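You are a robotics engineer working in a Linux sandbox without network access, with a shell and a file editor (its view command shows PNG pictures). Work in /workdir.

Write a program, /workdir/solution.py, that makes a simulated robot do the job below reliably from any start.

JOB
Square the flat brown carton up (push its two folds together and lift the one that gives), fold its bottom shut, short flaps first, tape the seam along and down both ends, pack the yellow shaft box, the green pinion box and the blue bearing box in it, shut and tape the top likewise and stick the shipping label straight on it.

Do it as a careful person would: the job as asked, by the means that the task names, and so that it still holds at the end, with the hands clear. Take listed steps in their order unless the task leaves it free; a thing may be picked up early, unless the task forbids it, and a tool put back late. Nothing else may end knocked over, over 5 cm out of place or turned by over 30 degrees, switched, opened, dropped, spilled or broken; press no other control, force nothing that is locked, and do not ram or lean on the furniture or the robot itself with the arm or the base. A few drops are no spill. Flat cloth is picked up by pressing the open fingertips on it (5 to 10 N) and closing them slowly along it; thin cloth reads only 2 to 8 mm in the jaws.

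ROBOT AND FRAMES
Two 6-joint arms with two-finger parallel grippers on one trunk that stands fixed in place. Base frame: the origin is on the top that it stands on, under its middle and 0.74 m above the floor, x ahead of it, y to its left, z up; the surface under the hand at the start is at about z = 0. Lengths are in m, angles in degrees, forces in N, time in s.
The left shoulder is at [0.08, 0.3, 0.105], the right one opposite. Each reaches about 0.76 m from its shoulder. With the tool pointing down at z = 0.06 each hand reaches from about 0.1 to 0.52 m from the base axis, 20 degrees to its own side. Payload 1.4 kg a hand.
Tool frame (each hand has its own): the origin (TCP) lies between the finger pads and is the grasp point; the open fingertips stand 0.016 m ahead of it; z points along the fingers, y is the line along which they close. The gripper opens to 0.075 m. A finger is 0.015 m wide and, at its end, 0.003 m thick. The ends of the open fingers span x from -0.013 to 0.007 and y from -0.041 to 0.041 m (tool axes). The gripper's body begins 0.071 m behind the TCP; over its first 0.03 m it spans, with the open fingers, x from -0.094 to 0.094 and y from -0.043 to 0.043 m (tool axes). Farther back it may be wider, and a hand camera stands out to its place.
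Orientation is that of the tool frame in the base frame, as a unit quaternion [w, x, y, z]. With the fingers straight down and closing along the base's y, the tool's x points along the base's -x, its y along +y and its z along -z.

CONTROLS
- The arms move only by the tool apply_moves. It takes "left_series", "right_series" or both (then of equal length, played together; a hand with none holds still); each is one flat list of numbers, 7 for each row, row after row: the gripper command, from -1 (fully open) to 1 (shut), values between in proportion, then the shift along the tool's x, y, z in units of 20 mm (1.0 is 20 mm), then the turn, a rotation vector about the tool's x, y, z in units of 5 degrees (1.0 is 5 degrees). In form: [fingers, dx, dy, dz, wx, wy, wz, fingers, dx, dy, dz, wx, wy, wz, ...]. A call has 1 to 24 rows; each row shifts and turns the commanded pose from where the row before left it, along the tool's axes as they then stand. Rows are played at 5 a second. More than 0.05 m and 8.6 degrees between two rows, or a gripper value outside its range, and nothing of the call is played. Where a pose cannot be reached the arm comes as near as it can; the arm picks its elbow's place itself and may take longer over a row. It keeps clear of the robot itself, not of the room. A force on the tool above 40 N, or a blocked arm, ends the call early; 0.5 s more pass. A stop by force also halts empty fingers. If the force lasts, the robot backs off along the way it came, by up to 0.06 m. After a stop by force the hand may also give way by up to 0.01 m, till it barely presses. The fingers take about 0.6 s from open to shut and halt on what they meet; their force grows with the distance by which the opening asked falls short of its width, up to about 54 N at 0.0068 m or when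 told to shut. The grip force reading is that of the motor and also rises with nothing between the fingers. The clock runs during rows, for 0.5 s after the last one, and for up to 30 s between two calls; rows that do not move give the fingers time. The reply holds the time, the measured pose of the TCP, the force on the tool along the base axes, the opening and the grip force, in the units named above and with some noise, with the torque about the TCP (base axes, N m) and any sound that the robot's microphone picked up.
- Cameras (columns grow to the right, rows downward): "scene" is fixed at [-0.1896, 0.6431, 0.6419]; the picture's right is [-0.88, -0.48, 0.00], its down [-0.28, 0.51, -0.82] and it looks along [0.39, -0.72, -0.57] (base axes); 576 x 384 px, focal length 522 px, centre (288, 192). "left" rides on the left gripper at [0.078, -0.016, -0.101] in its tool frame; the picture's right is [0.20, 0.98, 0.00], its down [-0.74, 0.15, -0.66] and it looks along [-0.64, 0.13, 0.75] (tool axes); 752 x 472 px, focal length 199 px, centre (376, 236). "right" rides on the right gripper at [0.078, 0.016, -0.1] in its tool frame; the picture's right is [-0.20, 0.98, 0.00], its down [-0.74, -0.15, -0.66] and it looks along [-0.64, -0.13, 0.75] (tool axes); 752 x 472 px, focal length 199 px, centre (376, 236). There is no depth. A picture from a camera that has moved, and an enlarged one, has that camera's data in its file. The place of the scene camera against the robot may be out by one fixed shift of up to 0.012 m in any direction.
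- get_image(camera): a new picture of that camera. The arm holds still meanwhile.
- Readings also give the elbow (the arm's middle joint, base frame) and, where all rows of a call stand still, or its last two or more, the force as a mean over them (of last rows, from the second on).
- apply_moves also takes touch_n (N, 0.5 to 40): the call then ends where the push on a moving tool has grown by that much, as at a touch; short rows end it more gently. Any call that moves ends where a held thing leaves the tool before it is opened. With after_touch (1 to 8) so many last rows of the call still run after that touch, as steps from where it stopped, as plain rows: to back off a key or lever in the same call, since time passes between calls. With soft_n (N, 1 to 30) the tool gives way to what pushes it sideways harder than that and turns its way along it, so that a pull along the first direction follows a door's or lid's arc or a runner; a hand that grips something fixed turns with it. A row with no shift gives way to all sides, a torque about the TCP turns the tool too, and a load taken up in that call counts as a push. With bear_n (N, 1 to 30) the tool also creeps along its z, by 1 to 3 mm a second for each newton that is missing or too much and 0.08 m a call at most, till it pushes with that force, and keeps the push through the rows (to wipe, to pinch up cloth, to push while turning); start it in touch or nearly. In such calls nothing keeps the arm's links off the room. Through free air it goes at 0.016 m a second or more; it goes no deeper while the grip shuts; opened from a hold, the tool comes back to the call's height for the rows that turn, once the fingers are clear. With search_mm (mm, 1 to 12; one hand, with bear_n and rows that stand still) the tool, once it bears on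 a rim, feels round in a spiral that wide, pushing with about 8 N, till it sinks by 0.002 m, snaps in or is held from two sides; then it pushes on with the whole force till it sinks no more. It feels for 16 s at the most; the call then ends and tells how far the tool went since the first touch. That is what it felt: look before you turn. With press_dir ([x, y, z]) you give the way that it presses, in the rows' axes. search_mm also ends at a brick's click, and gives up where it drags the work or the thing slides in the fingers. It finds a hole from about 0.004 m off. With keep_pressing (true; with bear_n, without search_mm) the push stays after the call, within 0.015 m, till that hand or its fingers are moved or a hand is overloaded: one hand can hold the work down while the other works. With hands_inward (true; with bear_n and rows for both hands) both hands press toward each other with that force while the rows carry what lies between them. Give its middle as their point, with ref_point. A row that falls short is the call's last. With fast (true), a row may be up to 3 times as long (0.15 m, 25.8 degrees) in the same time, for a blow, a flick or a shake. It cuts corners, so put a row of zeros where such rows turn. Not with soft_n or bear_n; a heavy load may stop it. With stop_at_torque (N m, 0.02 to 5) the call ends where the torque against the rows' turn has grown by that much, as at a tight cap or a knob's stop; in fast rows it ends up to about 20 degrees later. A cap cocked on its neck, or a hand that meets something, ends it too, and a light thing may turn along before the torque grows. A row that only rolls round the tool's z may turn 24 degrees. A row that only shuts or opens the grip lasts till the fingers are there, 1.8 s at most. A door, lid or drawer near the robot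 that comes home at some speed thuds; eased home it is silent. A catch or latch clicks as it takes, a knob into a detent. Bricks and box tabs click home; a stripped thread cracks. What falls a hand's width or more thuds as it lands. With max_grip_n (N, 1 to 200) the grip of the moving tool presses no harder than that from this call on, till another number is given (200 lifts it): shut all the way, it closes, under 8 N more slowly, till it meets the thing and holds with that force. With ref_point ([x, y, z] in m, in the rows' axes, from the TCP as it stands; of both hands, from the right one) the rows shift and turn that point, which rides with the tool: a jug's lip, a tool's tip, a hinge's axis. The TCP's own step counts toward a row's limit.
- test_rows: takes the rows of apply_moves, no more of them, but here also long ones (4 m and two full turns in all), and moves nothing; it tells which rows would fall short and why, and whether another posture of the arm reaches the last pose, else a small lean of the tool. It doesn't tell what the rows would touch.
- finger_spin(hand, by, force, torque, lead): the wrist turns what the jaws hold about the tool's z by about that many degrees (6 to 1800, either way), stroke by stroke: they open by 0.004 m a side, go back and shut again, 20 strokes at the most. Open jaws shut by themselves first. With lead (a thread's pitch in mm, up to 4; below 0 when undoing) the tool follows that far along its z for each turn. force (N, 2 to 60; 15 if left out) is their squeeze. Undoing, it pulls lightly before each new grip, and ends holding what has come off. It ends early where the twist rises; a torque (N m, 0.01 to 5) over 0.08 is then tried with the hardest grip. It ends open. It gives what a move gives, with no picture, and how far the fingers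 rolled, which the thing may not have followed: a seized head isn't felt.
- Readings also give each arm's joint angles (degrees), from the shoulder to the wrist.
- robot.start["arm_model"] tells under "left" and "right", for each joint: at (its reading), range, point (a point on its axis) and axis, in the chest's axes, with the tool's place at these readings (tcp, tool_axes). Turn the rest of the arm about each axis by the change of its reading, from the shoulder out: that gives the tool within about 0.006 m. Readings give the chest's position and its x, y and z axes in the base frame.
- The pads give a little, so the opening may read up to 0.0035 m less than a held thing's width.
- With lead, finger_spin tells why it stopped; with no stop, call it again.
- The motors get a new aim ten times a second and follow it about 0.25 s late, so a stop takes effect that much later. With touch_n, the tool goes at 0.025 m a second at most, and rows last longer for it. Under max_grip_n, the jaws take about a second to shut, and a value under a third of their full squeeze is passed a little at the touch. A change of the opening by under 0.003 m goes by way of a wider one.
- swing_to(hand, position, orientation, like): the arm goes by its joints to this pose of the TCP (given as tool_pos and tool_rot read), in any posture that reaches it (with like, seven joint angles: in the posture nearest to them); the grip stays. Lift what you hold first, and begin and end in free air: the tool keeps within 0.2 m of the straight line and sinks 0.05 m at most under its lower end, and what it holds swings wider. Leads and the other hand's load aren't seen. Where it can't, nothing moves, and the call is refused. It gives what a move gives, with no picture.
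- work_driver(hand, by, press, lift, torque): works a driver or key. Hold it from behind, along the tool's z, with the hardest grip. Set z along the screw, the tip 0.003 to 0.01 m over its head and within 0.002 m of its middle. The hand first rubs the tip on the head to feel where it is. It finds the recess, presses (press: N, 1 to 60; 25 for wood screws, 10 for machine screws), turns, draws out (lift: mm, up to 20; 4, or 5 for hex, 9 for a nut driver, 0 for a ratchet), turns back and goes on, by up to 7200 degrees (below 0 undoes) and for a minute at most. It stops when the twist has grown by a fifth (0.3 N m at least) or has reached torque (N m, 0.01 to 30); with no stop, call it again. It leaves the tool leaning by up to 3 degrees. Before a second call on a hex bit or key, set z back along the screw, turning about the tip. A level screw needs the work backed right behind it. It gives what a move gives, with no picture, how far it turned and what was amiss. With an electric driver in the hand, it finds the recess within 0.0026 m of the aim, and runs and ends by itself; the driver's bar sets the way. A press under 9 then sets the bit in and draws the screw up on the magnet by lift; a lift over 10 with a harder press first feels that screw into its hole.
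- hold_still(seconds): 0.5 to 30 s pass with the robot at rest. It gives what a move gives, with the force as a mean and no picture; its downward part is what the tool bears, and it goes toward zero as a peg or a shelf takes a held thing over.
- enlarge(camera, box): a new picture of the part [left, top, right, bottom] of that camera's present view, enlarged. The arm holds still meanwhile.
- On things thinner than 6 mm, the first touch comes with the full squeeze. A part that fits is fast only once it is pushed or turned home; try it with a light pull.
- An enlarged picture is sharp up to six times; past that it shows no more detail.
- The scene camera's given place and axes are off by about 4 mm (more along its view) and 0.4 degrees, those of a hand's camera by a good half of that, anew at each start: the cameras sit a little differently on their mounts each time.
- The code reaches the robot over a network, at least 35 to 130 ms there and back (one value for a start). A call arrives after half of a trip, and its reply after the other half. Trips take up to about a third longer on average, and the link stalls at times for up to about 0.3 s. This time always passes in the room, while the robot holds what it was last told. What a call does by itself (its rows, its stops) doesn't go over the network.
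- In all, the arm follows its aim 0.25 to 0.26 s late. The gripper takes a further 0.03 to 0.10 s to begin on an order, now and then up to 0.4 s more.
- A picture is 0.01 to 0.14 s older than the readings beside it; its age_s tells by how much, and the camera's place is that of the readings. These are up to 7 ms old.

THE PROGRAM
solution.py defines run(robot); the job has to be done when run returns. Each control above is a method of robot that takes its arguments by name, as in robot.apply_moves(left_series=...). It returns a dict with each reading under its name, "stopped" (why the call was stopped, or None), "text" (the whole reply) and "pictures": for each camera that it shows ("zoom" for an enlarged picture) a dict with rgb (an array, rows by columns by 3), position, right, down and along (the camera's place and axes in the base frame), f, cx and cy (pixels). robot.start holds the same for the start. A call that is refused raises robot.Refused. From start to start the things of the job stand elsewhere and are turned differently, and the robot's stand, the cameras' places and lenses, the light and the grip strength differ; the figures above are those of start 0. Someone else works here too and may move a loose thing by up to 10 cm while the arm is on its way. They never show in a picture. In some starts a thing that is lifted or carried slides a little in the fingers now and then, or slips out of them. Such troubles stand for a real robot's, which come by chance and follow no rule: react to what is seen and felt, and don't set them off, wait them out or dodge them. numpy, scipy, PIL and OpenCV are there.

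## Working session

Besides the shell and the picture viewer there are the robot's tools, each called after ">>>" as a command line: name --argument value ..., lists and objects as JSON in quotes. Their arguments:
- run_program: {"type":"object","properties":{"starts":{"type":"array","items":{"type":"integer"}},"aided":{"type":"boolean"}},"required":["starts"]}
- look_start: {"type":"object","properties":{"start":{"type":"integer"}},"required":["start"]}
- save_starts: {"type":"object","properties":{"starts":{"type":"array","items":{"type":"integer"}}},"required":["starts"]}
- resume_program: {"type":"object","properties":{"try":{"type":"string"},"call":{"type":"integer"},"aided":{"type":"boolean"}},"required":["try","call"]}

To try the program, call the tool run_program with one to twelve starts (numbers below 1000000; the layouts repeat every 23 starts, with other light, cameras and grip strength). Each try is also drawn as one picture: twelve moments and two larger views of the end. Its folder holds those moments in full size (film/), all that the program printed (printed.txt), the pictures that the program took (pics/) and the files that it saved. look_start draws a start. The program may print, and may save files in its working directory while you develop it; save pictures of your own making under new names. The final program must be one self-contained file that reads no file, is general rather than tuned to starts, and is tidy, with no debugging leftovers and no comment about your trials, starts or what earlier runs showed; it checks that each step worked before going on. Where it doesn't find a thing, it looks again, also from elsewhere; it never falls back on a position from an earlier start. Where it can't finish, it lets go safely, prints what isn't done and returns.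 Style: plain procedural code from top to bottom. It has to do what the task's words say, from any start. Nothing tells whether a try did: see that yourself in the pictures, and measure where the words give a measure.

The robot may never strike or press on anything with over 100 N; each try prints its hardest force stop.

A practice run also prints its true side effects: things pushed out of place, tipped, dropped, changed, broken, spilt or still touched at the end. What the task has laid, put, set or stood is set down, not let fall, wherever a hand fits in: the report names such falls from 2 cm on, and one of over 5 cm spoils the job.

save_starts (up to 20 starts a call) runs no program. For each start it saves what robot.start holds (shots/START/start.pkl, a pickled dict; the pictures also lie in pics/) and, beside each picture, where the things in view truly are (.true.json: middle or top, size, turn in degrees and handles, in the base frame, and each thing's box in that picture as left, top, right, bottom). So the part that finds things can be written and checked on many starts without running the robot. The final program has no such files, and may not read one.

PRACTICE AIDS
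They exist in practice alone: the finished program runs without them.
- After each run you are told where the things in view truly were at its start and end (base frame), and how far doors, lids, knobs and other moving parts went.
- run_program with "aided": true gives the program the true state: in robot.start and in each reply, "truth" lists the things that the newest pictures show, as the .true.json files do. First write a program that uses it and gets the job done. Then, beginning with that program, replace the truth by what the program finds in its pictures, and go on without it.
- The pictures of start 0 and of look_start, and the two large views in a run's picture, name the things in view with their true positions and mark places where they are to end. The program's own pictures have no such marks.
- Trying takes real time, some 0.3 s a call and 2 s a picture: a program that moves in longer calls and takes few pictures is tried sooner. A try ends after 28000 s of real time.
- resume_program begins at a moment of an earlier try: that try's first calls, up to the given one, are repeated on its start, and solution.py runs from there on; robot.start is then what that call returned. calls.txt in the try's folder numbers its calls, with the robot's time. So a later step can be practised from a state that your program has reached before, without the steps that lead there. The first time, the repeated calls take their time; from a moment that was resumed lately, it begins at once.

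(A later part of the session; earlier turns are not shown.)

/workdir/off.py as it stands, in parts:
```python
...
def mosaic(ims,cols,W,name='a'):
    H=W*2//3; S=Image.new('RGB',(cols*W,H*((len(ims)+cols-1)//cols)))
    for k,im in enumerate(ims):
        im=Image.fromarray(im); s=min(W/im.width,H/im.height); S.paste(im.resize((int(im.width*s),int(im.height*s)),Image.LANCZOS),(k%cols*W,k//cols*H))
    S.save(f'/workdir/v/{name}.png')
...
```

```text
truly, at the start (base frame, m): flat brown carton middle [0.185, 0.155, 0.002], turned 90.0 degrees; yellow shaft box middle [0.224, -0.195, 0.017], turned -66.0 degrees; flat brown carton inside top [0.23, 0.155, 0.089], turned 90.0 degrees; green pinion box middle [0.148, -0.038, 0.015], turned 133.0 degrees; blue bearing box middle [0.319, -0.009, 0.01], turned -179.0 degrees; shipping label middle [0.042, 0.55, 0.075], turned 90.0 degrees; flat brown carton back bottom flap middle [0.279, 0.325, 0.012], turned to 0.0 degrees (shut 90.0, open 0.0); flat brown carton front bottom flap middle [0.279, 0.155, 0.002], turned to 0.0 degrees (shut 90.0, open 0.0); flat brown carton back wall middle [0.185, 0.325, 0.012], turned to 178.0 degrees (shut 90.0, open 0.0); flat brown carton left bottom flap middle [0.275, 0.12, 0.009], turned to 0.0 degrees (shut 90.0, open 0.0); flat brown carton left wall middle [0.185, 0.12, 0.009], turned to 2.0 degrees (shut 90.0, open 0.0); flat brown carton back top flap middle [0.091, 0.325, 0.012], turned to 0.0 degrees (shut 90.0, open 0.0); flat brown carton front top flap middle [0.091, 0.155, 0.002], turned to 0.0 degrees (shut 90.0, open 0.0); flat brown carton left top flap middle [0.095, 0.12, 0.009], turned to 0.0 degrees (shut 90.0, open 0.0); red tape gun middle [0.23, 0.636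, 0.029], turned -82.0 degrees
truly, at the end (base frame, m): flat brown carton middle [0.288, -0.076, 0.052], turned -155.0 degrees; shipping label middle [0.255, -0.038, 0.105], turned -64.0 degrees; flat brown carton front top flap middle [0.269, -0.037, 0.103], turned to 90.2 degrees (shut 90.0, open 0.0); flat brown carton back top flap middle [0.229, 0.04, 0.103], turned to 90.0 degrees (shut 90.0, open 0.0); flat brown carton left top flap middle [0.321, 0.034, 0.099], turned to 89.9 degrees (shut 90.0, open 0.0); flat brown carton right top flap middle [0.177, -0.031, 0.098], turned to 92.1 degrees (shut 90.0, open 0.0); flat brown carton back wall middle [0.21, 0.079, 0.052], turned to 91.6 degrees (shut 90.0, open 0.0); flat brown carton left wall middle [0.359, 0.053, 0.052], turned to 88.4 degrees (shut 90.0, open 0.0)
truly, parts that move: flat brown carton back bottom flap turns from 90 (shut) to 0 (open) degrees: 0 at the start, 0 to 90.3 on the way, 90 at the end; flat brown carton front bottom flap turns from 90 (shut) to 0 (open) degrees: 0 at the start, 0 to 90.3 on the way, 90 at the end; flat brown carton back wall turns from 90 (shut) to 0 (open) degrees: 178 at the start, 45 to 178 on the way, 91.6 at the end; flat brown carton left bottom flap turns from 90 (shut) to 0 (open) degrees: 0 at the start, 0 to 148.1 on the way, 89.7 at the end; flat brown carton left wall turns from 90 (shut) to 0 (open) degrees: 2 at the start, 2 to 135 on the way, 88.4 at the end; flat brown carton back top flap turns from 90 (shut) to 0 (open) degrees: 0 at the start, -1.4 to 90.3 on the way, 90 at the end; flat brown carton front top flap turns from 90 (shut) to 0 (open) degrees: 0 at the start, 0 to 90.3 on the way, 90.2 at the end; flat brown carton left top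 flap turns from 90 (shut) to 0 (open) degrees: 0 at the start, 0 to 126 on the way, 89.9 at the end
Done.

start 251: the program ran to its end; ended at 823 s after 516 calls; force stops 0; side effects: none; picture: runs/086_start251/film.png
truly, at the start (base frame, m): flat brown carton middle [0.185, 0.155, 0.002], turned 90.0 degrees; yellow shaft box middle [0.137, -0.092, 0.017], turned -89.0 degrees; flat brown carton inside top [0.23, 0.155, 0.089], turned 90.0 degrees; blue bearing box middle [0.325, -0.089, 0.01], turned 13.0 degrees; shipping label middle [0.042, 0.55, 0.075], turned 90.0 degrees; flat brown carton back bottom flap middle [0.279, 0.325, 0.012], turned to 0.0 degrees (shut 90.0, open 0.0); flat brown carton front bottom flap middle [0.279, 0.155, 0.002], turned to 0.0 degrees (shut 90.0, open 0.0); flat brown carton back wall middle [0.185, 0.325, 0.012], turned to 178.0 degrees (shut 90.0, open 0.0); flat brown carton left bottom flap middle [0.275, 0.12, 0.009], turned to 0.0 degrees (shut 90.0, open 0.0); flat brown carton left wall middle [0.185, 0.12, 0.009], turned to 2.0 degrees (shut 90.0, open 0.0); flat brown carton back top flap middle [0.091, 0.325, 0.012], turned to 0.0 degrees (shut 90.0, open 0.0); flat brown carton front top flap middle [0.091, 0.155, 0.002], turned to 0.0 degrees (shut 90.0, open 0.0); red tape gun middle [0.23, 0.636, 0.029], turned -82.0 degrees; flat brown carton left top flap middle [0.095, 0.12, 0.009], turned to 0.0 degrees (shut 90.0, open 0.0)
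truly, at the end (base frame, m): flat brown carton middle [0.288, -0.075, 0.052], turned -154.0 degrees; shipping label middle [0.256, -0.037, 0.105], turned -63.0 degrees; flat brown carton front top flap middle [0.269, -0.036, 0.103], turned to 90.2 degrees (shut 90.0, open 0.0); flat brown carton left top flap middle [0.319, 0.035, 0.099], turned to 89.9 degrees (shut 90.0, open 0.0); flat brown carton back top flap middle [0.226, 0.04, 0.103], turned to 90.0 degrees (shut 90.0, open 0.0); flat brown carton right top flap middle [0.176, -0.031, 0.099], turned to 90.0 degrees (shut 90.0, open 0.0); flat brown carton back wall middle [0.207, 0.079, 0.052], turned to 91.9 degrees (shut 90.0, open 0.0); flat brown carton left wall middle [0.357, 0.055, 0.052], turned to 88.1 degrees (shut 90.0, open 0.0)
truly, parts that move: flat brown carton back bottom flap turns from 90 (shut) to 0 (open) degrees: 0 at the start, 0 to 90.3 on the way, 90 at the end; flat brown carton front bottom flap turns from 90 (shut) to 0 (open) degrees: 0 at the start, 0 to 90.3 on the way, 90.1 at the end; flat brown carton back wall turns from 90 (shut) to 0 (open) degrees: 178 at the start, 45 to 178 on the way, 91.9 at the end; flat brown carton left bottom flap turns from 90 (shut) to 0 (open) degrees: 0 at the start, 0 to 147.3 on the way, 89.8 at the end; flat brown carton left wall turns from 90 (shut) to 0 (open) degrees: 2 at the start, 2 to 135 on the way, 88.1 at the end; flat brown carton back top flap turns from 90 (shut) to 0 (open) degrees: 0 at the start, -0.9 to 90.3 on the way, 90 at the end; flat brown carton front top flap turns from 90 (shut) to 0 (open) degrees: 0 at the start, 0 to 90.3 on the way, 90.2 at the end; flat brown carton left top flap turns from 90 (shut)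 to 0 (open) degrees: 0 at the start, 0 to 123.4 on the way, 89.9 at the end
Done.

start 252: the program ran to its end; ended at 852 s after 513 calls; force stops 0; side effects: none; picture: runs/086_start252/film.png
truly, at the start (base frame, m): flat brown carton middle [0.185, 0.155, 0.002], turned 90.0 degrees; yellow shaft box middle [0.18, -0.186, 0.017], turned -87.0 degrees; flat brown carton inside top [0.23, 0.155, 0.089], turned 90.0 degrees; blue bearing box middle [0.321, -0.021, 0.01], turned -93.0 degrees; shipping label middle [0.042, 0.55, 0.075], turned 90.0 degrees; flat brown carton back bottom flap middle [0.279, 0.325, 0.012], turned to 0.0 degrees (shut 90.0, open 0.0); flat brown carton front bottom flap middle [0.279, 0.155, 0.002], turned to 0.0 degrees (shut 90.0, open 0.0); flat brown carton back wall middle [0.185, 0.325, 0.012], turned to 178.0 degrees (shut 90.0, open 0.0); flat brown carton left bottom flap middle [0.275, 0.12, 0.009], turned to 0.0 degrees (shut 90.0, open 0.0); flat brown carton left wall middle [0.185, 0.12, 0.009], turned to 2.0 degrees (shut 90.0, open 0.0); flat brown carton back top flap middle [0.091, 0.325, 0.012], turned to 0.0 degrees (shut 90.0, open 0.0); flat brown carton front top flap middle [0.091, 0.155, 0.002], turned to 0.0 degrees (shut 90.0, open 0.0); flat brown carton left top flap middle [0.095, 0.12, 0.009], turned to 0.0 degrees (shut 90.0, open 0.0); red tape gun middle [0.23, 0.636, 0.029], turned -82.0 degrees
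truly, at the end (base frame, m): flat brown carton middle [0.283, -0.073, 0.052], turned -154.0 degrees; shipping label middle [0.257, -0.03, 0.106], turned -63.0 degrees; flat brown carton back top flap middle [0.223, 0.043, 0.103], turned to 90.0 degrees (shut 90.0, open 0.0); flat brown carton front top flap middle [0.264, -0.034, 0.103], turned to 90.2 degrees (shut 90.0, open 0.0); flat brown carton left top flap middle [0.315, 0.037, 0.099], turned to 89.9 degrees (shut 90.0, open 0.0); flat brown carton right top flap middle [0.172, -0.029, 0.099], turned to 89.9 degrees (shut 90.0, open 0.0); flat brown carton back wall middle [0.204, 0.081, 0.052], turned to 91.6 degrees (shut 90.0, open 0.0); flat brown carton left wall middle [0.353, 0.057, 0.052], turned to 88.4 degrees (shut 90.0, open 0.0)
truly, parts that move: flat brown carton back bottom flap turns from 90 (shut) to 0 (open) degrees: 0 at the start, 0 to 90.3 on the way, 90 at the end; flat brown carton front bottom flap turns from 90 (shut) to 0 (open) degrees: 0 at the start, 0 to 90.3 on the way, 90 at the end; flat brown carton back wall turns from 90 (shut) to 0 (open) degrees: 178 at the start, 45 to 178 on the way, 91.6 at the end; flat brown carton left bottom flap turns from 90 (shut) to 0 (open) degrees: 0 at the start, 0 to 147.9 on the way, 89.7 at the end; flat brown carton left wall turns from 90 (shut) to 0 (open) degrees: 2 at the start, 2 to 135 on the way, 88.4 at the end; flat brown carton back top flap turns from 90 (shut) to 0 (open) degrees: 0 at the start, -1 to 90.3 on the way, 90 at the end; flat brown carton front top flap turns from 90 (shut) to 0 (open) degrees: 0 at the start, -0.2 to 90.3 on the way, 90.2 at the end; flat brown carton left top flap turns from 90 (shut) to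 0 (open) degrees: 0 at the start, 0 to 126.2 on the way, 89.9 at the end
Done.

start 253: the program ran to its end; ended at 1111 s after 703 calls; force stops 0; side effects: none; picture: runs/086_start253/film.png
truly, at the start (base frame, m): flat brown carton middle [0.122, -0.063, 0.002], turned -94.0 degrees; yellow shaft box middle [0.245, 0.159, 0.017], turned -124.0 degrees; flat brown carton inside top [0.078, -0.059, 0.089], turned -94.0 degrees; green pinion box middle [0.118, 0.117, 0.015], turned 154.0 degrees; blue bearing box middle [0.033, 0.128, 0.01], turned 166.0 degrees; shipping label middle [0.223, -0.472, 0.075], turned -99.0 degrees; label feeder middle [0.256, -0.477, 0.038], turned -99.0 degrees; red tape gun middle [0.067, -0.528, 0.029], turned 86.0 degrees; flat brown carton right top flap middle [0.196, -0.274, 0.005], turned to -0.0 degrees (shut 90.0, open 0.0); flat brown carton back top flap middle [0.203, -0.239, 0.012], turned to 0.0 degrees (shut 90.0, open 0.0); flat brown carton right wall middle [0.107, -0.267, 0.005], turned to 2.0 degrees (shut 90.0, open 0.0); flat brown carton back wall middle [0.109, -0.232, 0.012], turned to 178.0 degrees (shut 90.0, open 0.0); flat brown carton back bottom flap middle [0.016, -0.225, 0.012], turned to 0.0 degrees (shut 90.0, open 0.0); leaflet middle [0.387, -0.154, 0.133], turned -94.0 degrees; flat brown carton left top flap middle [0.215, -0.035, 0.009], turned to 0.0 degrees (shut 90.0, open 0.0); flat brown carton front top flap middle [0.216, -0.07, 0.002], turned to 0.0 degrees (shut 90.0, open 0.0)
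truly, at the end (base frame, m): flat brown carton middle [0.142, 0.212, 0.052], turned 76.0 degrees; shipping label middle [0.183, 0.203, 0.105], turned -10.0 degrees; flat brown carton right top flap middle [0.246, 0.269, 0.099], turned to 89.9 degrees (shut 90.0, open 0.0); flat brown carton back top flap middle [0.27, 0.184, 0.103], turned to 90.0 degrees (shut 90.0, open 0.0); flat brown carton front top flap middle [0.184, 0.201, 0.103], turned to 90.2 degrees (shut 90.0, open 0.0); flat brown carton left top flap middle [0.208, 0.117, 0.099], turned to 89.9 degrees (shut 90.0, open 0.0); flat brown carton right wall middle [0.255, 0.311, 0.052], turned to 88.8 degrees (shut 90.0, open 0.0); leaflet middle [0.385, -0.147, 0.133], turned -94.0 degrees; flat brown carton back wall middle [0.312, 0.174, 0.052], turned to 91.2 degrees (shut 90.0, open 0.0); flat brown carton left wall middle [0.198, 0.074, 0.052], turned to 88.8 degrees (shut 90.0, open 0.0); label feeder middle [0.255, -0.477, 0.038], turned -99.0 degrees
truly, parts that move: flat brown carton right top flap turns from 90 (shut) to 0 (open) degrees: -0 at the start, -0.1 to 128.6 on the way, 89.9 at the end; flat brown carton back top flap turns from 90 (shut) to 0 (open) degrees: 0 at the start, -0.9 to 90.3 on the way, 90 at the end; flat brown carton right wall turns from 90 (shut) to 0 (open) degrees: 2 at the start, 2 to 96.2 on the way, 88.8 at the end; flat brown carton back wall turns from 90 (shut) to 0 (open) degrees: 178 at the start, 45 to 178 on the way, 91.2 at the end; flat brown carton back bottom flap turns from 90 (shut) to 0 (open) degrees: 0 at the start, -1.5 to 90.3 on the way, 90 at the end; flat brown carton left top flap turns from 90 (shut) to 0 (open) degrees: 0 at the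 start, -0.1 to 149.7 on the way, 89.9 at the end; flat brown carton front top flap turns from 90 (shut) to 0 (open) degrees: 0 at the start, -1.5 to 90.3 on the way, 90.2 at the end; flat brown carton left wall turns from 90 (shut) to 0 (open) degrees: 2 at the start, 2 to 135 on the way, 88.8 at the end
Could not pack the boxes: the carton has been moved.
Done.

start 254: the program ran to its end; ended at 853 s after 499 calls; force stops 0; side effects: none; picture: runs/086_start254/film.png
truly, at the start (base frame, m): flat brown carton middle [0.185, 0.155, 0.002], turned 90.0 degrees; yellow shaft box middle [0.191, -0.235, 0.017], turned -6.0 degrees; flat brown carton inside top [0.23, 0.155, 0.089], turned 90.0 degrees; green pinion box middle [0.192, -0.072, 0.015], turned 5.0 degrees; blue bearing box middle [0.334, -0.095, 0.01], turned -155.0 degrees; shipping label middle [0.042, 0.55, 0.075], turned 90.0 degrees; flat brown carton back bottom flap middle [0.279, 0.325, 0.012], turned to 0.0 degrees (shut 90.0, open 0.0); flat brown carton front bottom flap middle [0.279, 0.155, 0.002], turned to 0.0 degrees (shut 90.0, open 0.0); flat brown carton back wall middle [0.185, 0.325, 0.012], turned to 178.0 degrees (shut 90.0, open 0.0); flat brown carton left bottom flap middle [0.275, 0.12, 0.009], turned to 0.0 degrees (shut 90.0, open 0.0); flat brown carton left wall middle [0.185, 0.12, 0.009], turned to 2.0 degrees (shut 90.0, open 0.0); flat brown carton back top flap middle [0.091, 0.325, 0.012], turned to 0.0 degrees (shut 90.0, open 0.0); flat brown carton front top flap middle [0.091, 0.155, 0.002], turned to 0.0 degrees (shut 90.0, open 0.0); red tape gun middle [0.23, 0.636, 0.029], turned -82.0 degrees; flat brown carton left top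 flap middle [0.095, 0.12, 0.009], turned to 0.0 degrees (shut 90.0, open 0.0)
truly, at the end (base frame, m): flat brown carton middle [0.279, -0.073, 0.052], turned -155.0 degrees; shipping label middle [0.254, -0.029, 0.105], turned -65.0 degrees; flat brown carton back top flap middle [0.223, 0.045, 0.103], turned to 90.0 degrees (shut 90.0, open 0.0); flat brown carton left top flap middle [0.313, 0.039, 0.099], turned to 90.0 degrees (shut 90.0, open 0.0); flat brown carton front top flap middle [0.26, -0.034, 0.103], turned to 90.2 degrees (shut 90.0, open 0.0); flat brown carton back wall middle [0.205, 0.084, 0.052], turned to 90.2 degrees (shut 90.0, open 0.0); flat brown carton right top flap middle [0.17, -0.028, 0.098], turned to 91.6 degrees (shut 90.0, open 0.0); flat brown carton left wall middle [0.352, 0.057, 0.052], turned to 89.8 degrees (shut 90.0, open 0.0)
truly, parts that move: flat brown carton back bottom flap turns from 90 (shut) to 0 (open) degrees: 0 at the start, 0 to 90.3 on the way, 90 at the end; flat brown carton front bottom flap turns from 90 (shut) to 0 (open) degrees: 0 at the start, 0 to 90.3 on the way, 90.1 at the end; flat brown carton back wall turns from 90 (shut) to 0 (open) degrees: 178 at the start, 45 to 178 on the way, 90.2 at the end; flat brown carton left bottom flap turns from 90 (shut) to 0 (open) degrees: 0 at the start, 0 to 147.2 on the way, 89.8 at the end; flat brown carton left wall turns from 90 (shut) to 0 (open) degrees: 2 at the start, 2 to 135 on the way, 89.8 at the end; flat brown carton back top flap turns from 90 (shut) to 0 (open) degrees: 0 at the start, -1.4 to 90.3 on the way, 90 at the end; flat brown carton front top flap turns from 90 (shut) to 0 (open) degrees: 0 at the start, -1.2 to 90.3 on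 the way, 90.2 at the end; flat brown carton left top flap turns from 90 (shut) to 0 (open) degrees: 0 at the start, 0 to 123.7 on the way, 90 at the end
Done.

start 255: the program ran to its end; ended at 1111 s after 680 calls; force stops 0; side effects: none; picture: runs/086_start255/film.png
truly, at the start (base frame, m): yellow shaft box middle [0.253, 0.248, 0.017], turned -156.0 degrees; flat brown carton inside top [0.114, -0.049, 0.089], turned -111.0 degrees; green pinion box middle [0.158, 0.142, 0.015], turned 144.0 degrees; blue bearing box middle [0.04, 0.132, 0.01], turned -79.0 degrees; shipping label middle [0.323, -0.422, 0.075], turned -115.0 degrees; label feeder middle [0.353, -0.436, 0.038], turned -115.0 degrees; red tape gun middle [0.159, -0.549, 0.029], turned 83.0 degrees; flat brown carton back top flap middle [0.183, -0.257, 0.012], turned to 0.0 degrees (shut 90.0, open 0.0); leaflet middle [0.419, -0.103, 0.133], turned -104.0 degrees; flat brown carton back wall middle [0.095, -0.223, 0.012], turned to 178.0 degrees (shut 90.0, open 0.0); flat brown carton front top flap middle [0.243, -0.098, 0.002], turned to 0.0 degrees (shut 90.0, open 0.0); flat brown carton left top flap middle [0.252, -0.064, 0.009], turned to 0.0 degrees (shut 90.0, open 0.0); flat brown carton left wall middle [0.168, -0.032, 0.009], turned to 2.0 degrees (shut 90.0, open 0.0); flat brown carton back bottom flap middle [0.008, -0.19, 0.012], turned to 0.0 degrees (shut 90.0, open 0.0); flat brown carton left bottom flap middle [0.084, 0.0, 0.009], turned to 0.0 degrees (shut 90.0, open 0.0)
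truly, at the end (base frame, m): flat brown carton middle [0.14, 0.218, 0.053], turned 73.0 degrees; shipping label middle [0.182, 0.2, 0.105], turned -15.0 degrees; flat brown carton back top flap middle [0.265, 0.18, 0.103], turned to 90.0 degrees (shut 90.0, open 0.0); flat brown carton front top flap middle [0.182, 0.205, 0.103], turned to 90.2 degrees (shut 90.0, open 0.0); flat brown carton left top flap middle [0.2, 0.117, 0.099], turned to 89.9 degrees (shut 90.0, open 0.0); flat brown carton back wall middle [0.307, 0.167, 0.052], turned to 90.6 degrees (shut 90.0, open 0.0); leaflet middle [0.405, -0.096, 0.133], turned -106.0 degrees; label feeder middle [0.353, -0.436, 0.038], turned -115.0 degrees; flat brown carton left wall middle [0.187, 0.076, 0.052], turned to 89.4 degrees (shut 90.0, open 0.0)
truly, parts that move: flat brown carton back top flap turns from 90 (shut) to 0 (open) degrees: 0 at the start, 0 to 90.3 on the way, 90 at the end; flat brown carton back wall turns from 90 (shut) to 0 (open) degrees: 178 at the start, 45 to 178 on the way, 90.6 at the end; flat brown carton front top flap turns from 90 (shut) to 0 (open) degrees: 0 at the start, -1.4 to 90.3 on the way, 90.2 at the end; flat brown carton left top flap turns from 90 (shut) to 0 (open) degrees: 0 at the start, -0.1 to 149.5 on the way, 89.9 at the end; flat brown carton left wall turns from 90 (shut) to 0 (open) degrees: 2 at the start, 2 to 135 on the way, 89.4 at the end; flat brown carton back bottom flap turns from 90 (shut) to 0 (open) degrees: 0 at the start, -1 to 90.3 on the way, 90 at the end; flat brown carton left bottom flap turns from 90 (shut) to 0 (open) degrees: 0 at the start, 0 to 151 on the way, 89.7 at the end; flat brown carton front bottom flap turns from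 90 (shut) to 0 (open) degrees: 0 at the start, 0 to 90.3 on the way, 90 at the end
Done.

start 256: the program ran to its end; ended at 808 s after 506 calls; force stops 0; side effects: none; picture: runs/086_start256/film.png
truly, at the start (base frame, m): flat brown carton middle [0.235, 0.205, 0.002], turned 90.0 degrees; yellow shaft box middle [0.204, -0.114, 0.017], turned -123.0 degrees; flat brown carton inside top [0.28, 0.205, 0.089], turned 90.0 degrees; green pinion box middle [0.093, -0.133, 0.015], turned -151.0 degrees; blue bearing box middle [0.205, 0.026, 0.01], turned -106.0 degrees; shipping label middle [0.092, 0.6, 0.075], turned 90.0 degrees; flat brown carton back bottom flap middle [0.329, 0.375, 0.012], turned to 0.0 degrees (shut 90.0, open 0.0); flat brown carton front bottom flap middle [0.329, 0.205, 0.002], turned to 0.0 degrees (shut 90.0, open 0.0); flat brown carton left bottom flap middle [0.325, 0.17, 0.009], turned to 0.0 degrees (shut 90.0, open 0.0); flat brown carton back wall middle [0.235, 0.375, 0.012], turned to 178.0 degrees (shut 90.0, open 0.0); flat brown carton left wall middle [0.235, 0.17, 0.009], turned to 2.0 degrees (shut 90.0, open 0.0); flat brown carton back top flap middle [0.141, 0.375, 0.012], turned to 0.0 degrees (shut 90.0, open 0.0); flat brown carton front top flap middle [0.141, 0.205, 0.002], turned to 0.0 degrees (shut 90.0, open 0.0); flat brown carton left top flap middle [0.145, 0.17, 0.009], turned to 0.0 degrees (shut 90.0, open 0.0); red tape gun middle [0.28, 0.686, 0.029], turned -82.0 degrees
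truly, at the end (base frame, m): flat brown carton middle [0.282, -0.077, 0.052], turned -154.0 degrees; shipping label middle [0.251, -0.042, 0.105], turned -63.0 degrees; flat brown carton left top flap middle [0.313, 0.034, 0.099], turned to 90.0 degrees (shut 90.0, open 0.0); flat brown carton back top flap middle [0.221, 0.039, 0.103], turned to 90.0 degrees (shut 90.0, open 0.0); flat brown carton front top flap middle [0.263, -0.038, 0.103], turned to 90.2 degrees (shut 90.0, open 0.0); flat brown carton left wall middle [0.351, 0.054, 0.052], turned to 88.2 degrees (shut 90.0, open 0.0); flat brown carton back wall middle [0.202, 0.077, 0.052], turned to 91.8 degrees (shut 90.0, open 0.0); flat brown carton right top flap middle [0.171, -0.033, 0.099], turned to 90.3 degrees (shut 90.0, open 0.0)
truly, parts that move: flat brown carton back bottom flap turns from 90 (shut) to 0 (open) degrees: 0 at the start, 0 to 90.3 on the way, 90 at the end; flat brown carton front bottom flap turns from 90 (shut) to 0 (open) degrees: 0 at the start, 0 to 90.3 on the way, 90 at the end; flat brown carton left bottom flap turns from 90 (shut) to 0 (open) degrees: 0 at the start, 0 to 148 on the way, 89.7 at the end; flat brown carton back wall turns from 90 (shut) to 0 (open) degrees: 178 at the start, 45 to 178 on the way, 91.8 at the end; flat brown carton left wall turns from 90 (shut) to 0 (open) degrees: 2 at the start, 2 to 135 on the way, 88.2 at the end; flat brown carton back top flap turns from 90 (shut) to 0 (open) degrees: 0 at the start, -1.2 to 90.3 on the way, 90 at the end; flat brown carton front top flap turns from 90 (shut) to 0 (open) degrees: 0 at the start, 0 to 90.3 on the way, 90.2 at the end; flat brown carton left top flap turns from 90 (shut) to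 0 (open) degrees: 0 at the start, 0 to 125.7 on the way, 90 at the end
Done.

start 257: the program ran to its end; ended at 857 s after 513 calls; force stops 0; side effects: none; picture: runs/086_start257/film.png
truly, at the start (base frame, m): flat brown carton middle [0.184, 0.192, 0.002], turned 97.0 degrees; yellow shaft box middle [0.103, -0.1, 0.017], turned -80.0 degrees; flat brown carton inside top [0.229, 0.198, 0.089], turned 97.0 degrees; green pinion box middle [0.255, -0.172, 0.015], turned 33.0 degrees; blue bearing box middle [0.215, -0.051, 0.01], turned 134.0 degrees; shipping label middle [0.001, 0.66, 0.075], turned 103.0 degrees; flat brown carton front bottom flap middle [0.277, 0.204, 0.002], turned to 0.0 degrees (shut 90.0, open 0.0); flat brown carton back bottom flap middle [0.255, 0.372, 0.012], turned to 0.0 degrees (shut 90.0, open 0.0); flat brown carton left bottom flap middle [0.278, 0.169, 0.009], turned to 0.0 degrees (shut 90.0, open 0.0); flat brown carton back wall middle [0.162, 0.36, 0.012], turned to 178.0 degrees (shut 90.0, open 0.0); flat brown carton left wall middle [0.189, 0.157, 0.009], turned to 2.0 degrees (shut 90.0, open 0.0); flat brown carton front top flap middle [0.091, 0.18, 0.002], turned to 0.0 degrees (shut 90.0, open 0.0); flat brown carton back top flap middle [0.069, 0.348, 0.012], turned to 0.0 degrees (shut 90.0, open 0.0); flat brown carton left top flap middle [0.1, 0.145, 0.009], turned to 0.0 degrees (shut 90.0, open 0.0)
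truly, at the end (base frame, m): flat brown carton middle [0.277, -0.085, 0.052], turned -155.0 degrees; shipping label middle [0.246, -0.049, 0.105], turned -65.0 degrees; flat brown carton front top flap middle [0.258, -0.046, 0.103], turned to 90.0 degrees (shut 90.0, open 0.0); flat brown carton left top flap middle [0.309, 0.025, 0.099], turned to 89.8 degrees (shut 90.0, open 0.0); flat brown carton back top flap middle [0.217, 0.031, 0.103], turned to 90.0 degrees (shut 90.0, open 0.0); flat brown carton right top flap middle [0.166, -0.039, 0.099], turned to 89.8 degrees (shut 90.0, open 0.0); flat brown carton back wall middle [0.198, 0.07, 0.052], turned to 91.8 degrees (shut 90.0, open 0.0); flat brown carton left wall middle [0.348, 0.045, 0.052], turned to 88.2 degrees (shut 90.0, open 0.0)
truly, parts that move: flat brown carton front bottom flap turns from 90 (shut) to 0 (open) degrees: 0 at the start, 0 to 90.3 on the way, 90 at the end; flat brown carton back bottom flap turns from 90 (shut) to 0 (open) degrees: 0 at the start, 0 to 90.3 on the way, 90 at the end; flat brown carton left bottom flap turns from 90 (shut) to 0 (open) degrees: 0 at the start, 0 to 148.1 on the way, 89.8 at the end; flat brown carton back wall turns from 90 (shut) to 0 (open) degrees: 178 at the start, 45 to 178 on the way, 91.8 at the end; flat brown carton left wall turns from 90 (shut) to 0 (open) degrees: 2 at the start, 2 to 135 on the way, 88.2 at the end; flat brown carton front top flap turns from 90 (shut) to 0 (open) degrees: 0 at the start, -1.1 to 90.3 on the way, 90 at the end; flat brown carton back top flap turns from 90 (shut) to 0 (open) degrees: 0 at the start, -2 to 90.3 on the way, 90 at the end; flat brown carton left top flap turns from 90 (shut) to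 0 (open) degrees: 0 at the start, 0 to 126.3 on the way, 89.8 at the end
Done.

start 258: the program ran to its end; ended at 846 s after 533 calls; force stops 0; side effects: none; picture: runs/086_start258/film.png
truly, at the start (base frame, m): flat brown carton middle [0.316, 0.24, 0.002], turned 101.0 degrees; yellow shaft box middle [0.191, 0.015, 0.017], turned -5.0 degrees; flat brown carton inside top [0.359, 0.249, 0.089], turned 101.0 degrees; green pinion box middle [0.181, -0.083, 0.015], turned -57.0 degrees; blue bearing box middle [0.326, -0.017, 0.01], turned 109.0 degrees; shipping label middle [0.085, 0.606, 0.075], turned 89.0 degrees; flat brown carton front bottom flap middle [0.408, 0.258, 0.002], turned to 0.0 degrees (shut 90.0, open 0.0); flat brown carton left bottom flap middle [0.411, 0.223, 0.009], turned to 0.0 degrees (shut 90.0, open 0.0); flat brown carton left wall middle [0.322, 0.206, 0.009], turned to 2.0 degrees (shut 90.0, open 0.0); flat brown carton back bottom flap middle [0.374, 0.425, 0.012], turned to 0.0 degrees (shut 90.0, open 0.0); flat brown carton back wall middle [0.282, 0.407, 0.012], turned to 178.0 degrees (shut 90.0, open 0.0); flat brown carton front top flap middle [0.224, 0.222, 0.002], turned to 0.0 degrees (shut 90.0, open 0.0); flat brown carton left top flap middle [0.234, 0.188, 0.009], turned to 0.0 degrees (shut 90.0, open 0.0); flat brown carton back top flap middle [0.19, 0.388, 0.012], turned to 0.0 degrees (shut 90.0, open 0.0); red tape gun middle [0.264, 0.67, 0.029], turned -90.0 degrees
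truly, at the end (base frame, m): flat brown carton middle [0.284, -0.073, 0.052], turned -155.0 degrees; shipping label middle [0.257, -0.031, 0.105], turned -64.0 degrees; flat brown carton left top flap middle [0.317, 0.038, 0.099], turned to 89.9 degrees (shut 90.0, open 0.0); flat brown carton back top flap middle [0.226, 0.044, 0.103], turned to 90.0 degrees (shut 90.0, open 0.0); flat brown carton front top flap middle [0.266, -0.034, 0.103], turned to 90.2 degrees (shut 90.0, open 0.0); flat brown carton left wall middle [0.356, 0.057, 0.052], turned to 89.2 degrees (shut 90.0, open 0.0); flat brown carton back wall middle [0.208, 0.083, 0.052], turned to 90.8 degrees (shut 90.0, open 0.0); flat brown carton right top flap middle [0.175, -0.028, 0.098], turned to 91.3 degrees (shut 90.0, open 0.0)
truly, parts that move: flat brown carton front bottom flap turns from 90 (shut) to 0 (open) degrees: 0 at the start, -0.6 to 90.3 on the way, 90 at the end; flat brown carton left bottom flap turns from 90 (shut) to 0 (open) degrees: 0 at the start, 0 to 152.2 on the way, 89.7 at the end; flat brown carton left wall turns from 90 (shut) to 0 (open) degrees: 2 at the start, 2 to 135 on the way, 89.2 at the end; flat brown carton back bottom flap turns from 90 (shut) to 0 (open) degrees: 0 at the start, -0.6 to 90.3 on the way, 90 at the end; flat brown carton back wall turns from 90 (shut) to 0 (open) degrees: 178 at the start, 45 to 178 on the way, 90.8 at the end; flat brown carton front top flap turns from 90 (shut) to 0 (open) degrees: 0 at the start, 0 to 90.3 on the way, 90.2 at the end; flat brown carton left top flap turns from 90 (shut) to 0 (open) degrees: 0 at the start, 0 to 126.6 on the way, 89.9 at the end; flat brown carton back top flap turns from 90 (shut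) to 0 (open) degrees: 0 at the start, -1.7 to 90.3 on the way, 90 at the end
Done.
```

```bash
cd /workdir && cp solution.py final_086.py && cp -r src /tmp/src_086; ls runs/086_start248/pics | grep png | tail -75 | tr '\n' ' '; echo;  ls runs/086_start249/pics | grep png | tail -52 | tr '\n' ' '
```

```text
385_left.png 386_right.png 387_scene.png 391_right.png 396_scene.png 404_right.png 411_right.png 412_zoom.png 417_right.png 423_scene.png 431_right.png 434_right.png 435_zoom.png 441_scene.png 448_right.png 451_right.png 454_scene.png 466_left.png 467_right.png 468_scene.png 471_scene.png 478_left.png 479_right.png 480_scene.png 483_scene.png 491_left.png 492_right.png 493_scene.png 496_left.png 500_left.png 502_scene.png 507_left.png 510_scene.png 524_left.png 532_left.png 533_right.png 534_scene.png 537_scene.png 545_left.png 546_right.png 547_scene.png 550_left.png 554_left.png 556_scene.png 561_left.png 564_scene.png 577_left.png 583_left.png 584_right.png 585_scene.png 588_scene.png 596_left.png 597_right.png 598_scene.png 601_left.png 605_left.png 607_scene.png 612_left.png 615_scene.png 630_left.png 637_left.png 638_right.png 642_left.png 643_right.png 644_scene.png 647_scene.png 655_left.png 656_right.png 657_scene.png 660_left.png 664_left.png 666_scene.png 671_left.png 674_scene.png 687_left.png 
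354_scene.png 358_right.png 365_right.png 366_zoom.png 370_right.png 376_scene.png 384_right.png 389_scene.png 397_right.png 400_right.png 401_zoom.png 407_scene.png 414_right.png 417_right.png 420_right.png 423_scene.png 435_left.png 436_right.png 437_scene.png 440_scene.png 447_left.png 448_right.png 449_scene.png 452_left.png 456_left.png 458_scene.png 463_left.png 466_scene.png 480_left.png 489_left.png 490_right.png 491_scene.png 494_left.png 498_left.png 500_scene.png 505_left.png 508_scene.png 549_left.png 553_left.png 554_right.png 555_scene.png 558_left.png 561_right.png 565_left.png 566_right.png 569_left.png 570_zoom.png 576_scene.png 596_left.png 597_right.png 598_scene.png 601_right.png 
```

```bash
cd /workdir && python3 -c "
exec(open('off.py').read())
d='runs/086_start248/pics/'
def im(f):
    a=np.array(Image.open(d+f+'.png').convert('RGB'))
    return a[60:290,130:475] if 'scene' in f else a[0:280,160:580]
mosaic([im(f) for f in ['454_scene','466_left','467_right','468_scene','478_left','479_right','480_scene','491_left','492_right','493_scene','510_scene','532_left','533_right','534_scene','564_scene','585_scene']],4,420)
"; grep -n "get_image" runs/086_start248/calls.txt | sed -n '85,125p' | awk '{printf "%s:%s ",$1,$2}' | sed 's/[0-9]*:\([0-9]*:\)/\1/g'
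```

```text
362:563.8 370:575.7 377:584.7 383:589.3 388:598.6 396:611.1 399:614.7 406:625.1 413:636.0 416:638.6 419:643.9 431:672.5 432:672.6 433:673.3 436:679.1 443:696.1 444:696.2 445:697.0 448:704.5 456:718.6 457:718.7 458:720.0 461:725.6 465:729.9 467:732.2 472:748.7 475:752.6 489:786.0 496:796.2 497:796.3 498:797.0 501:804.3 509:818.0 510:818.1 511:819.4 514:825.2 518:829.6 520:831.9 525:848.1 528:851.9 541:882.4 
```

View /workdir/v/a.png

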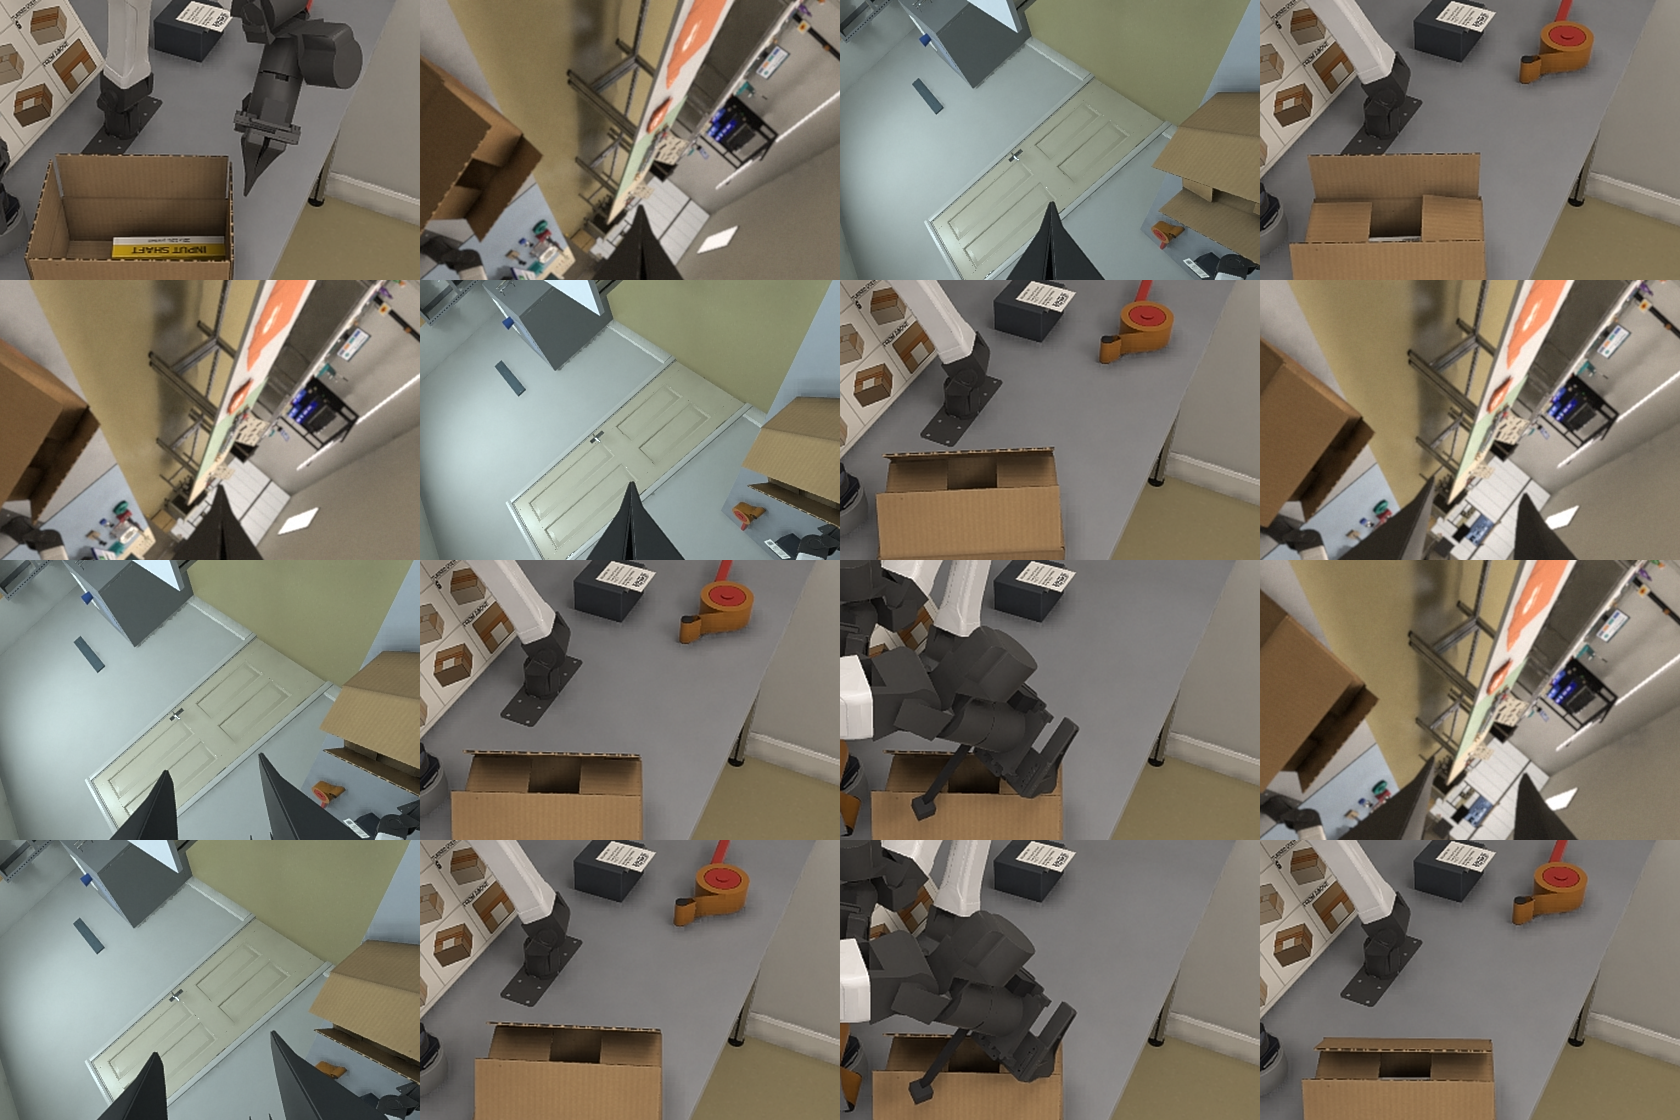

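```bash
cd /workdir && python3 -c "
exec(open('off.py').read())
def im(r,f):
    a=np.array(Image.open(f'runs/086_start{r}/pics/{f}_scene.png').convert('RGB'))
    return a[170:384,90:411]
mosaic([im(248,f) for f in [468,471,480,483,493,510,534,547]]+[im(249,f) for f in [437,440,449,491]],4,420)
"; sed -n 420,490p runs/086_start248/calls.txt | awk '{printf "%s:%s:%s ",$1,$2,substr($4,1,5)}'; grep -h "bent:\|free:" runs/08[034]_*/log.txt | grep "up+z" | sed -E 's/.*(t\[[^]]*\]).*/\1/' | awk 'NR%5==4||NR%5==0' | head -60 | tr '\n' ' '
```

```text
420:648.5:apply 421:653.0:hold_ 422:655.3:apply 423:658.3:apply 424:660.5:apply 425:664.0:hold_ 426:665.4:apply 427:667.6:apply 428:669.6:apply 429:671.4:apply 430:672.4:hold_ 431:672.5:get_i 432:672.6:get_i 433:673.3:get_i 434:677.3:apply 435:679.1:apply 436:679.1:get_i 437:684.5:apply 438:689.0:hold_ 439:691.0:apply 440:693.0:apply 441:695.0:apply 442:696.0:hold_ 443:696.1:get_i 444:696.2:get_i 445:697.0:get_i 446:700.6:apply 447:704.5:apply 448:704.5:get_i 449:706.6:apply 450:707.9:apply 451:709.3:apply 452:711.3:apply 453:713.7:apply 454:717.5:apply 455:718.5:hold_ 456:718.6:get_i 457:718.7:get_i 458:720.0:get_i 459:724.4:apply 460:725.5:hold_ 461:725.6:get_i 462:727.8:apply 463:728.8:apply 464:729.9:hold_ 465:729.9:get_i 466:732.1:apply 467:732.2:get_i 468:737.8:apply 469:742.8:apply 470:747.6:apply 471:748.6:hold_ 472:748.7:get_i 473:749.9:apply 474:752.6:apply 475:752.6:get_i 476:756.2:apply 477:757.0:swing 478:759.1:apply 479:760.7:apply 480:761.9:apply 481:768.8:apply 482:774.2:apply 483:779.5:apply 484:781.8:apply 485:782.8:apply 486:783.8:apply 487:784.9:apply 488:786.0:hold_ 489:786.0:get_i 490:787.3:swing t[90,90,90,90] t[89,52,88,52] t[90,90,90,88] t[89,52,89,50] t[91,90,90,89] t[91,52,89,51] t[92,90,90,86] t[92,53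,89,49] t[90,90,90,90] t[89,52,88,52] t[90,90,90,87] t[89,52,87,50] t[90,90,90,90] t[89,52,89,52] t[90,90,90,90] t[88,52,88,52] t[90,90,90,90] t[89,53,89,52] t[90,90,90,90] t[88,52,88,52] t[90,90,90,90] t[89,52,88,52] t[90,90,90,90] t[89,53,89,52] t[91,90,90,89] t[91,53,89,51] t[90,90,90,90] t[89,53,88,51] t[92,90,90,85] t[92,52,88,48] t[92,90,90,90] t[92,52,89,52] t[90,90,90,90] t[88,51,89,52] t[90,90,90,90] t[89,52,88,52] t[90,90,90,90] t[88,52,88,52] t[90,90,90,87] t[89,53,89,49] t[90,90,90,90] t[89,52,89,52] t[90,90,90,90] t[89,53,89,52] t[90,90,90,90] t[89,53,89,52] t[90,90,90,90] t[89,52,89,53] t[90,90,90,90] t[90,53,89,52] t[90,90,90,90] t[89,52,89,51] t[90,90,90,90] t[88,52,88,52] t[90,90,90,89] t[88,53,88,50] t[92,90,90,90] t[92,53,89,52] t[90,90,90,90] t[89,53,89,52] 
```

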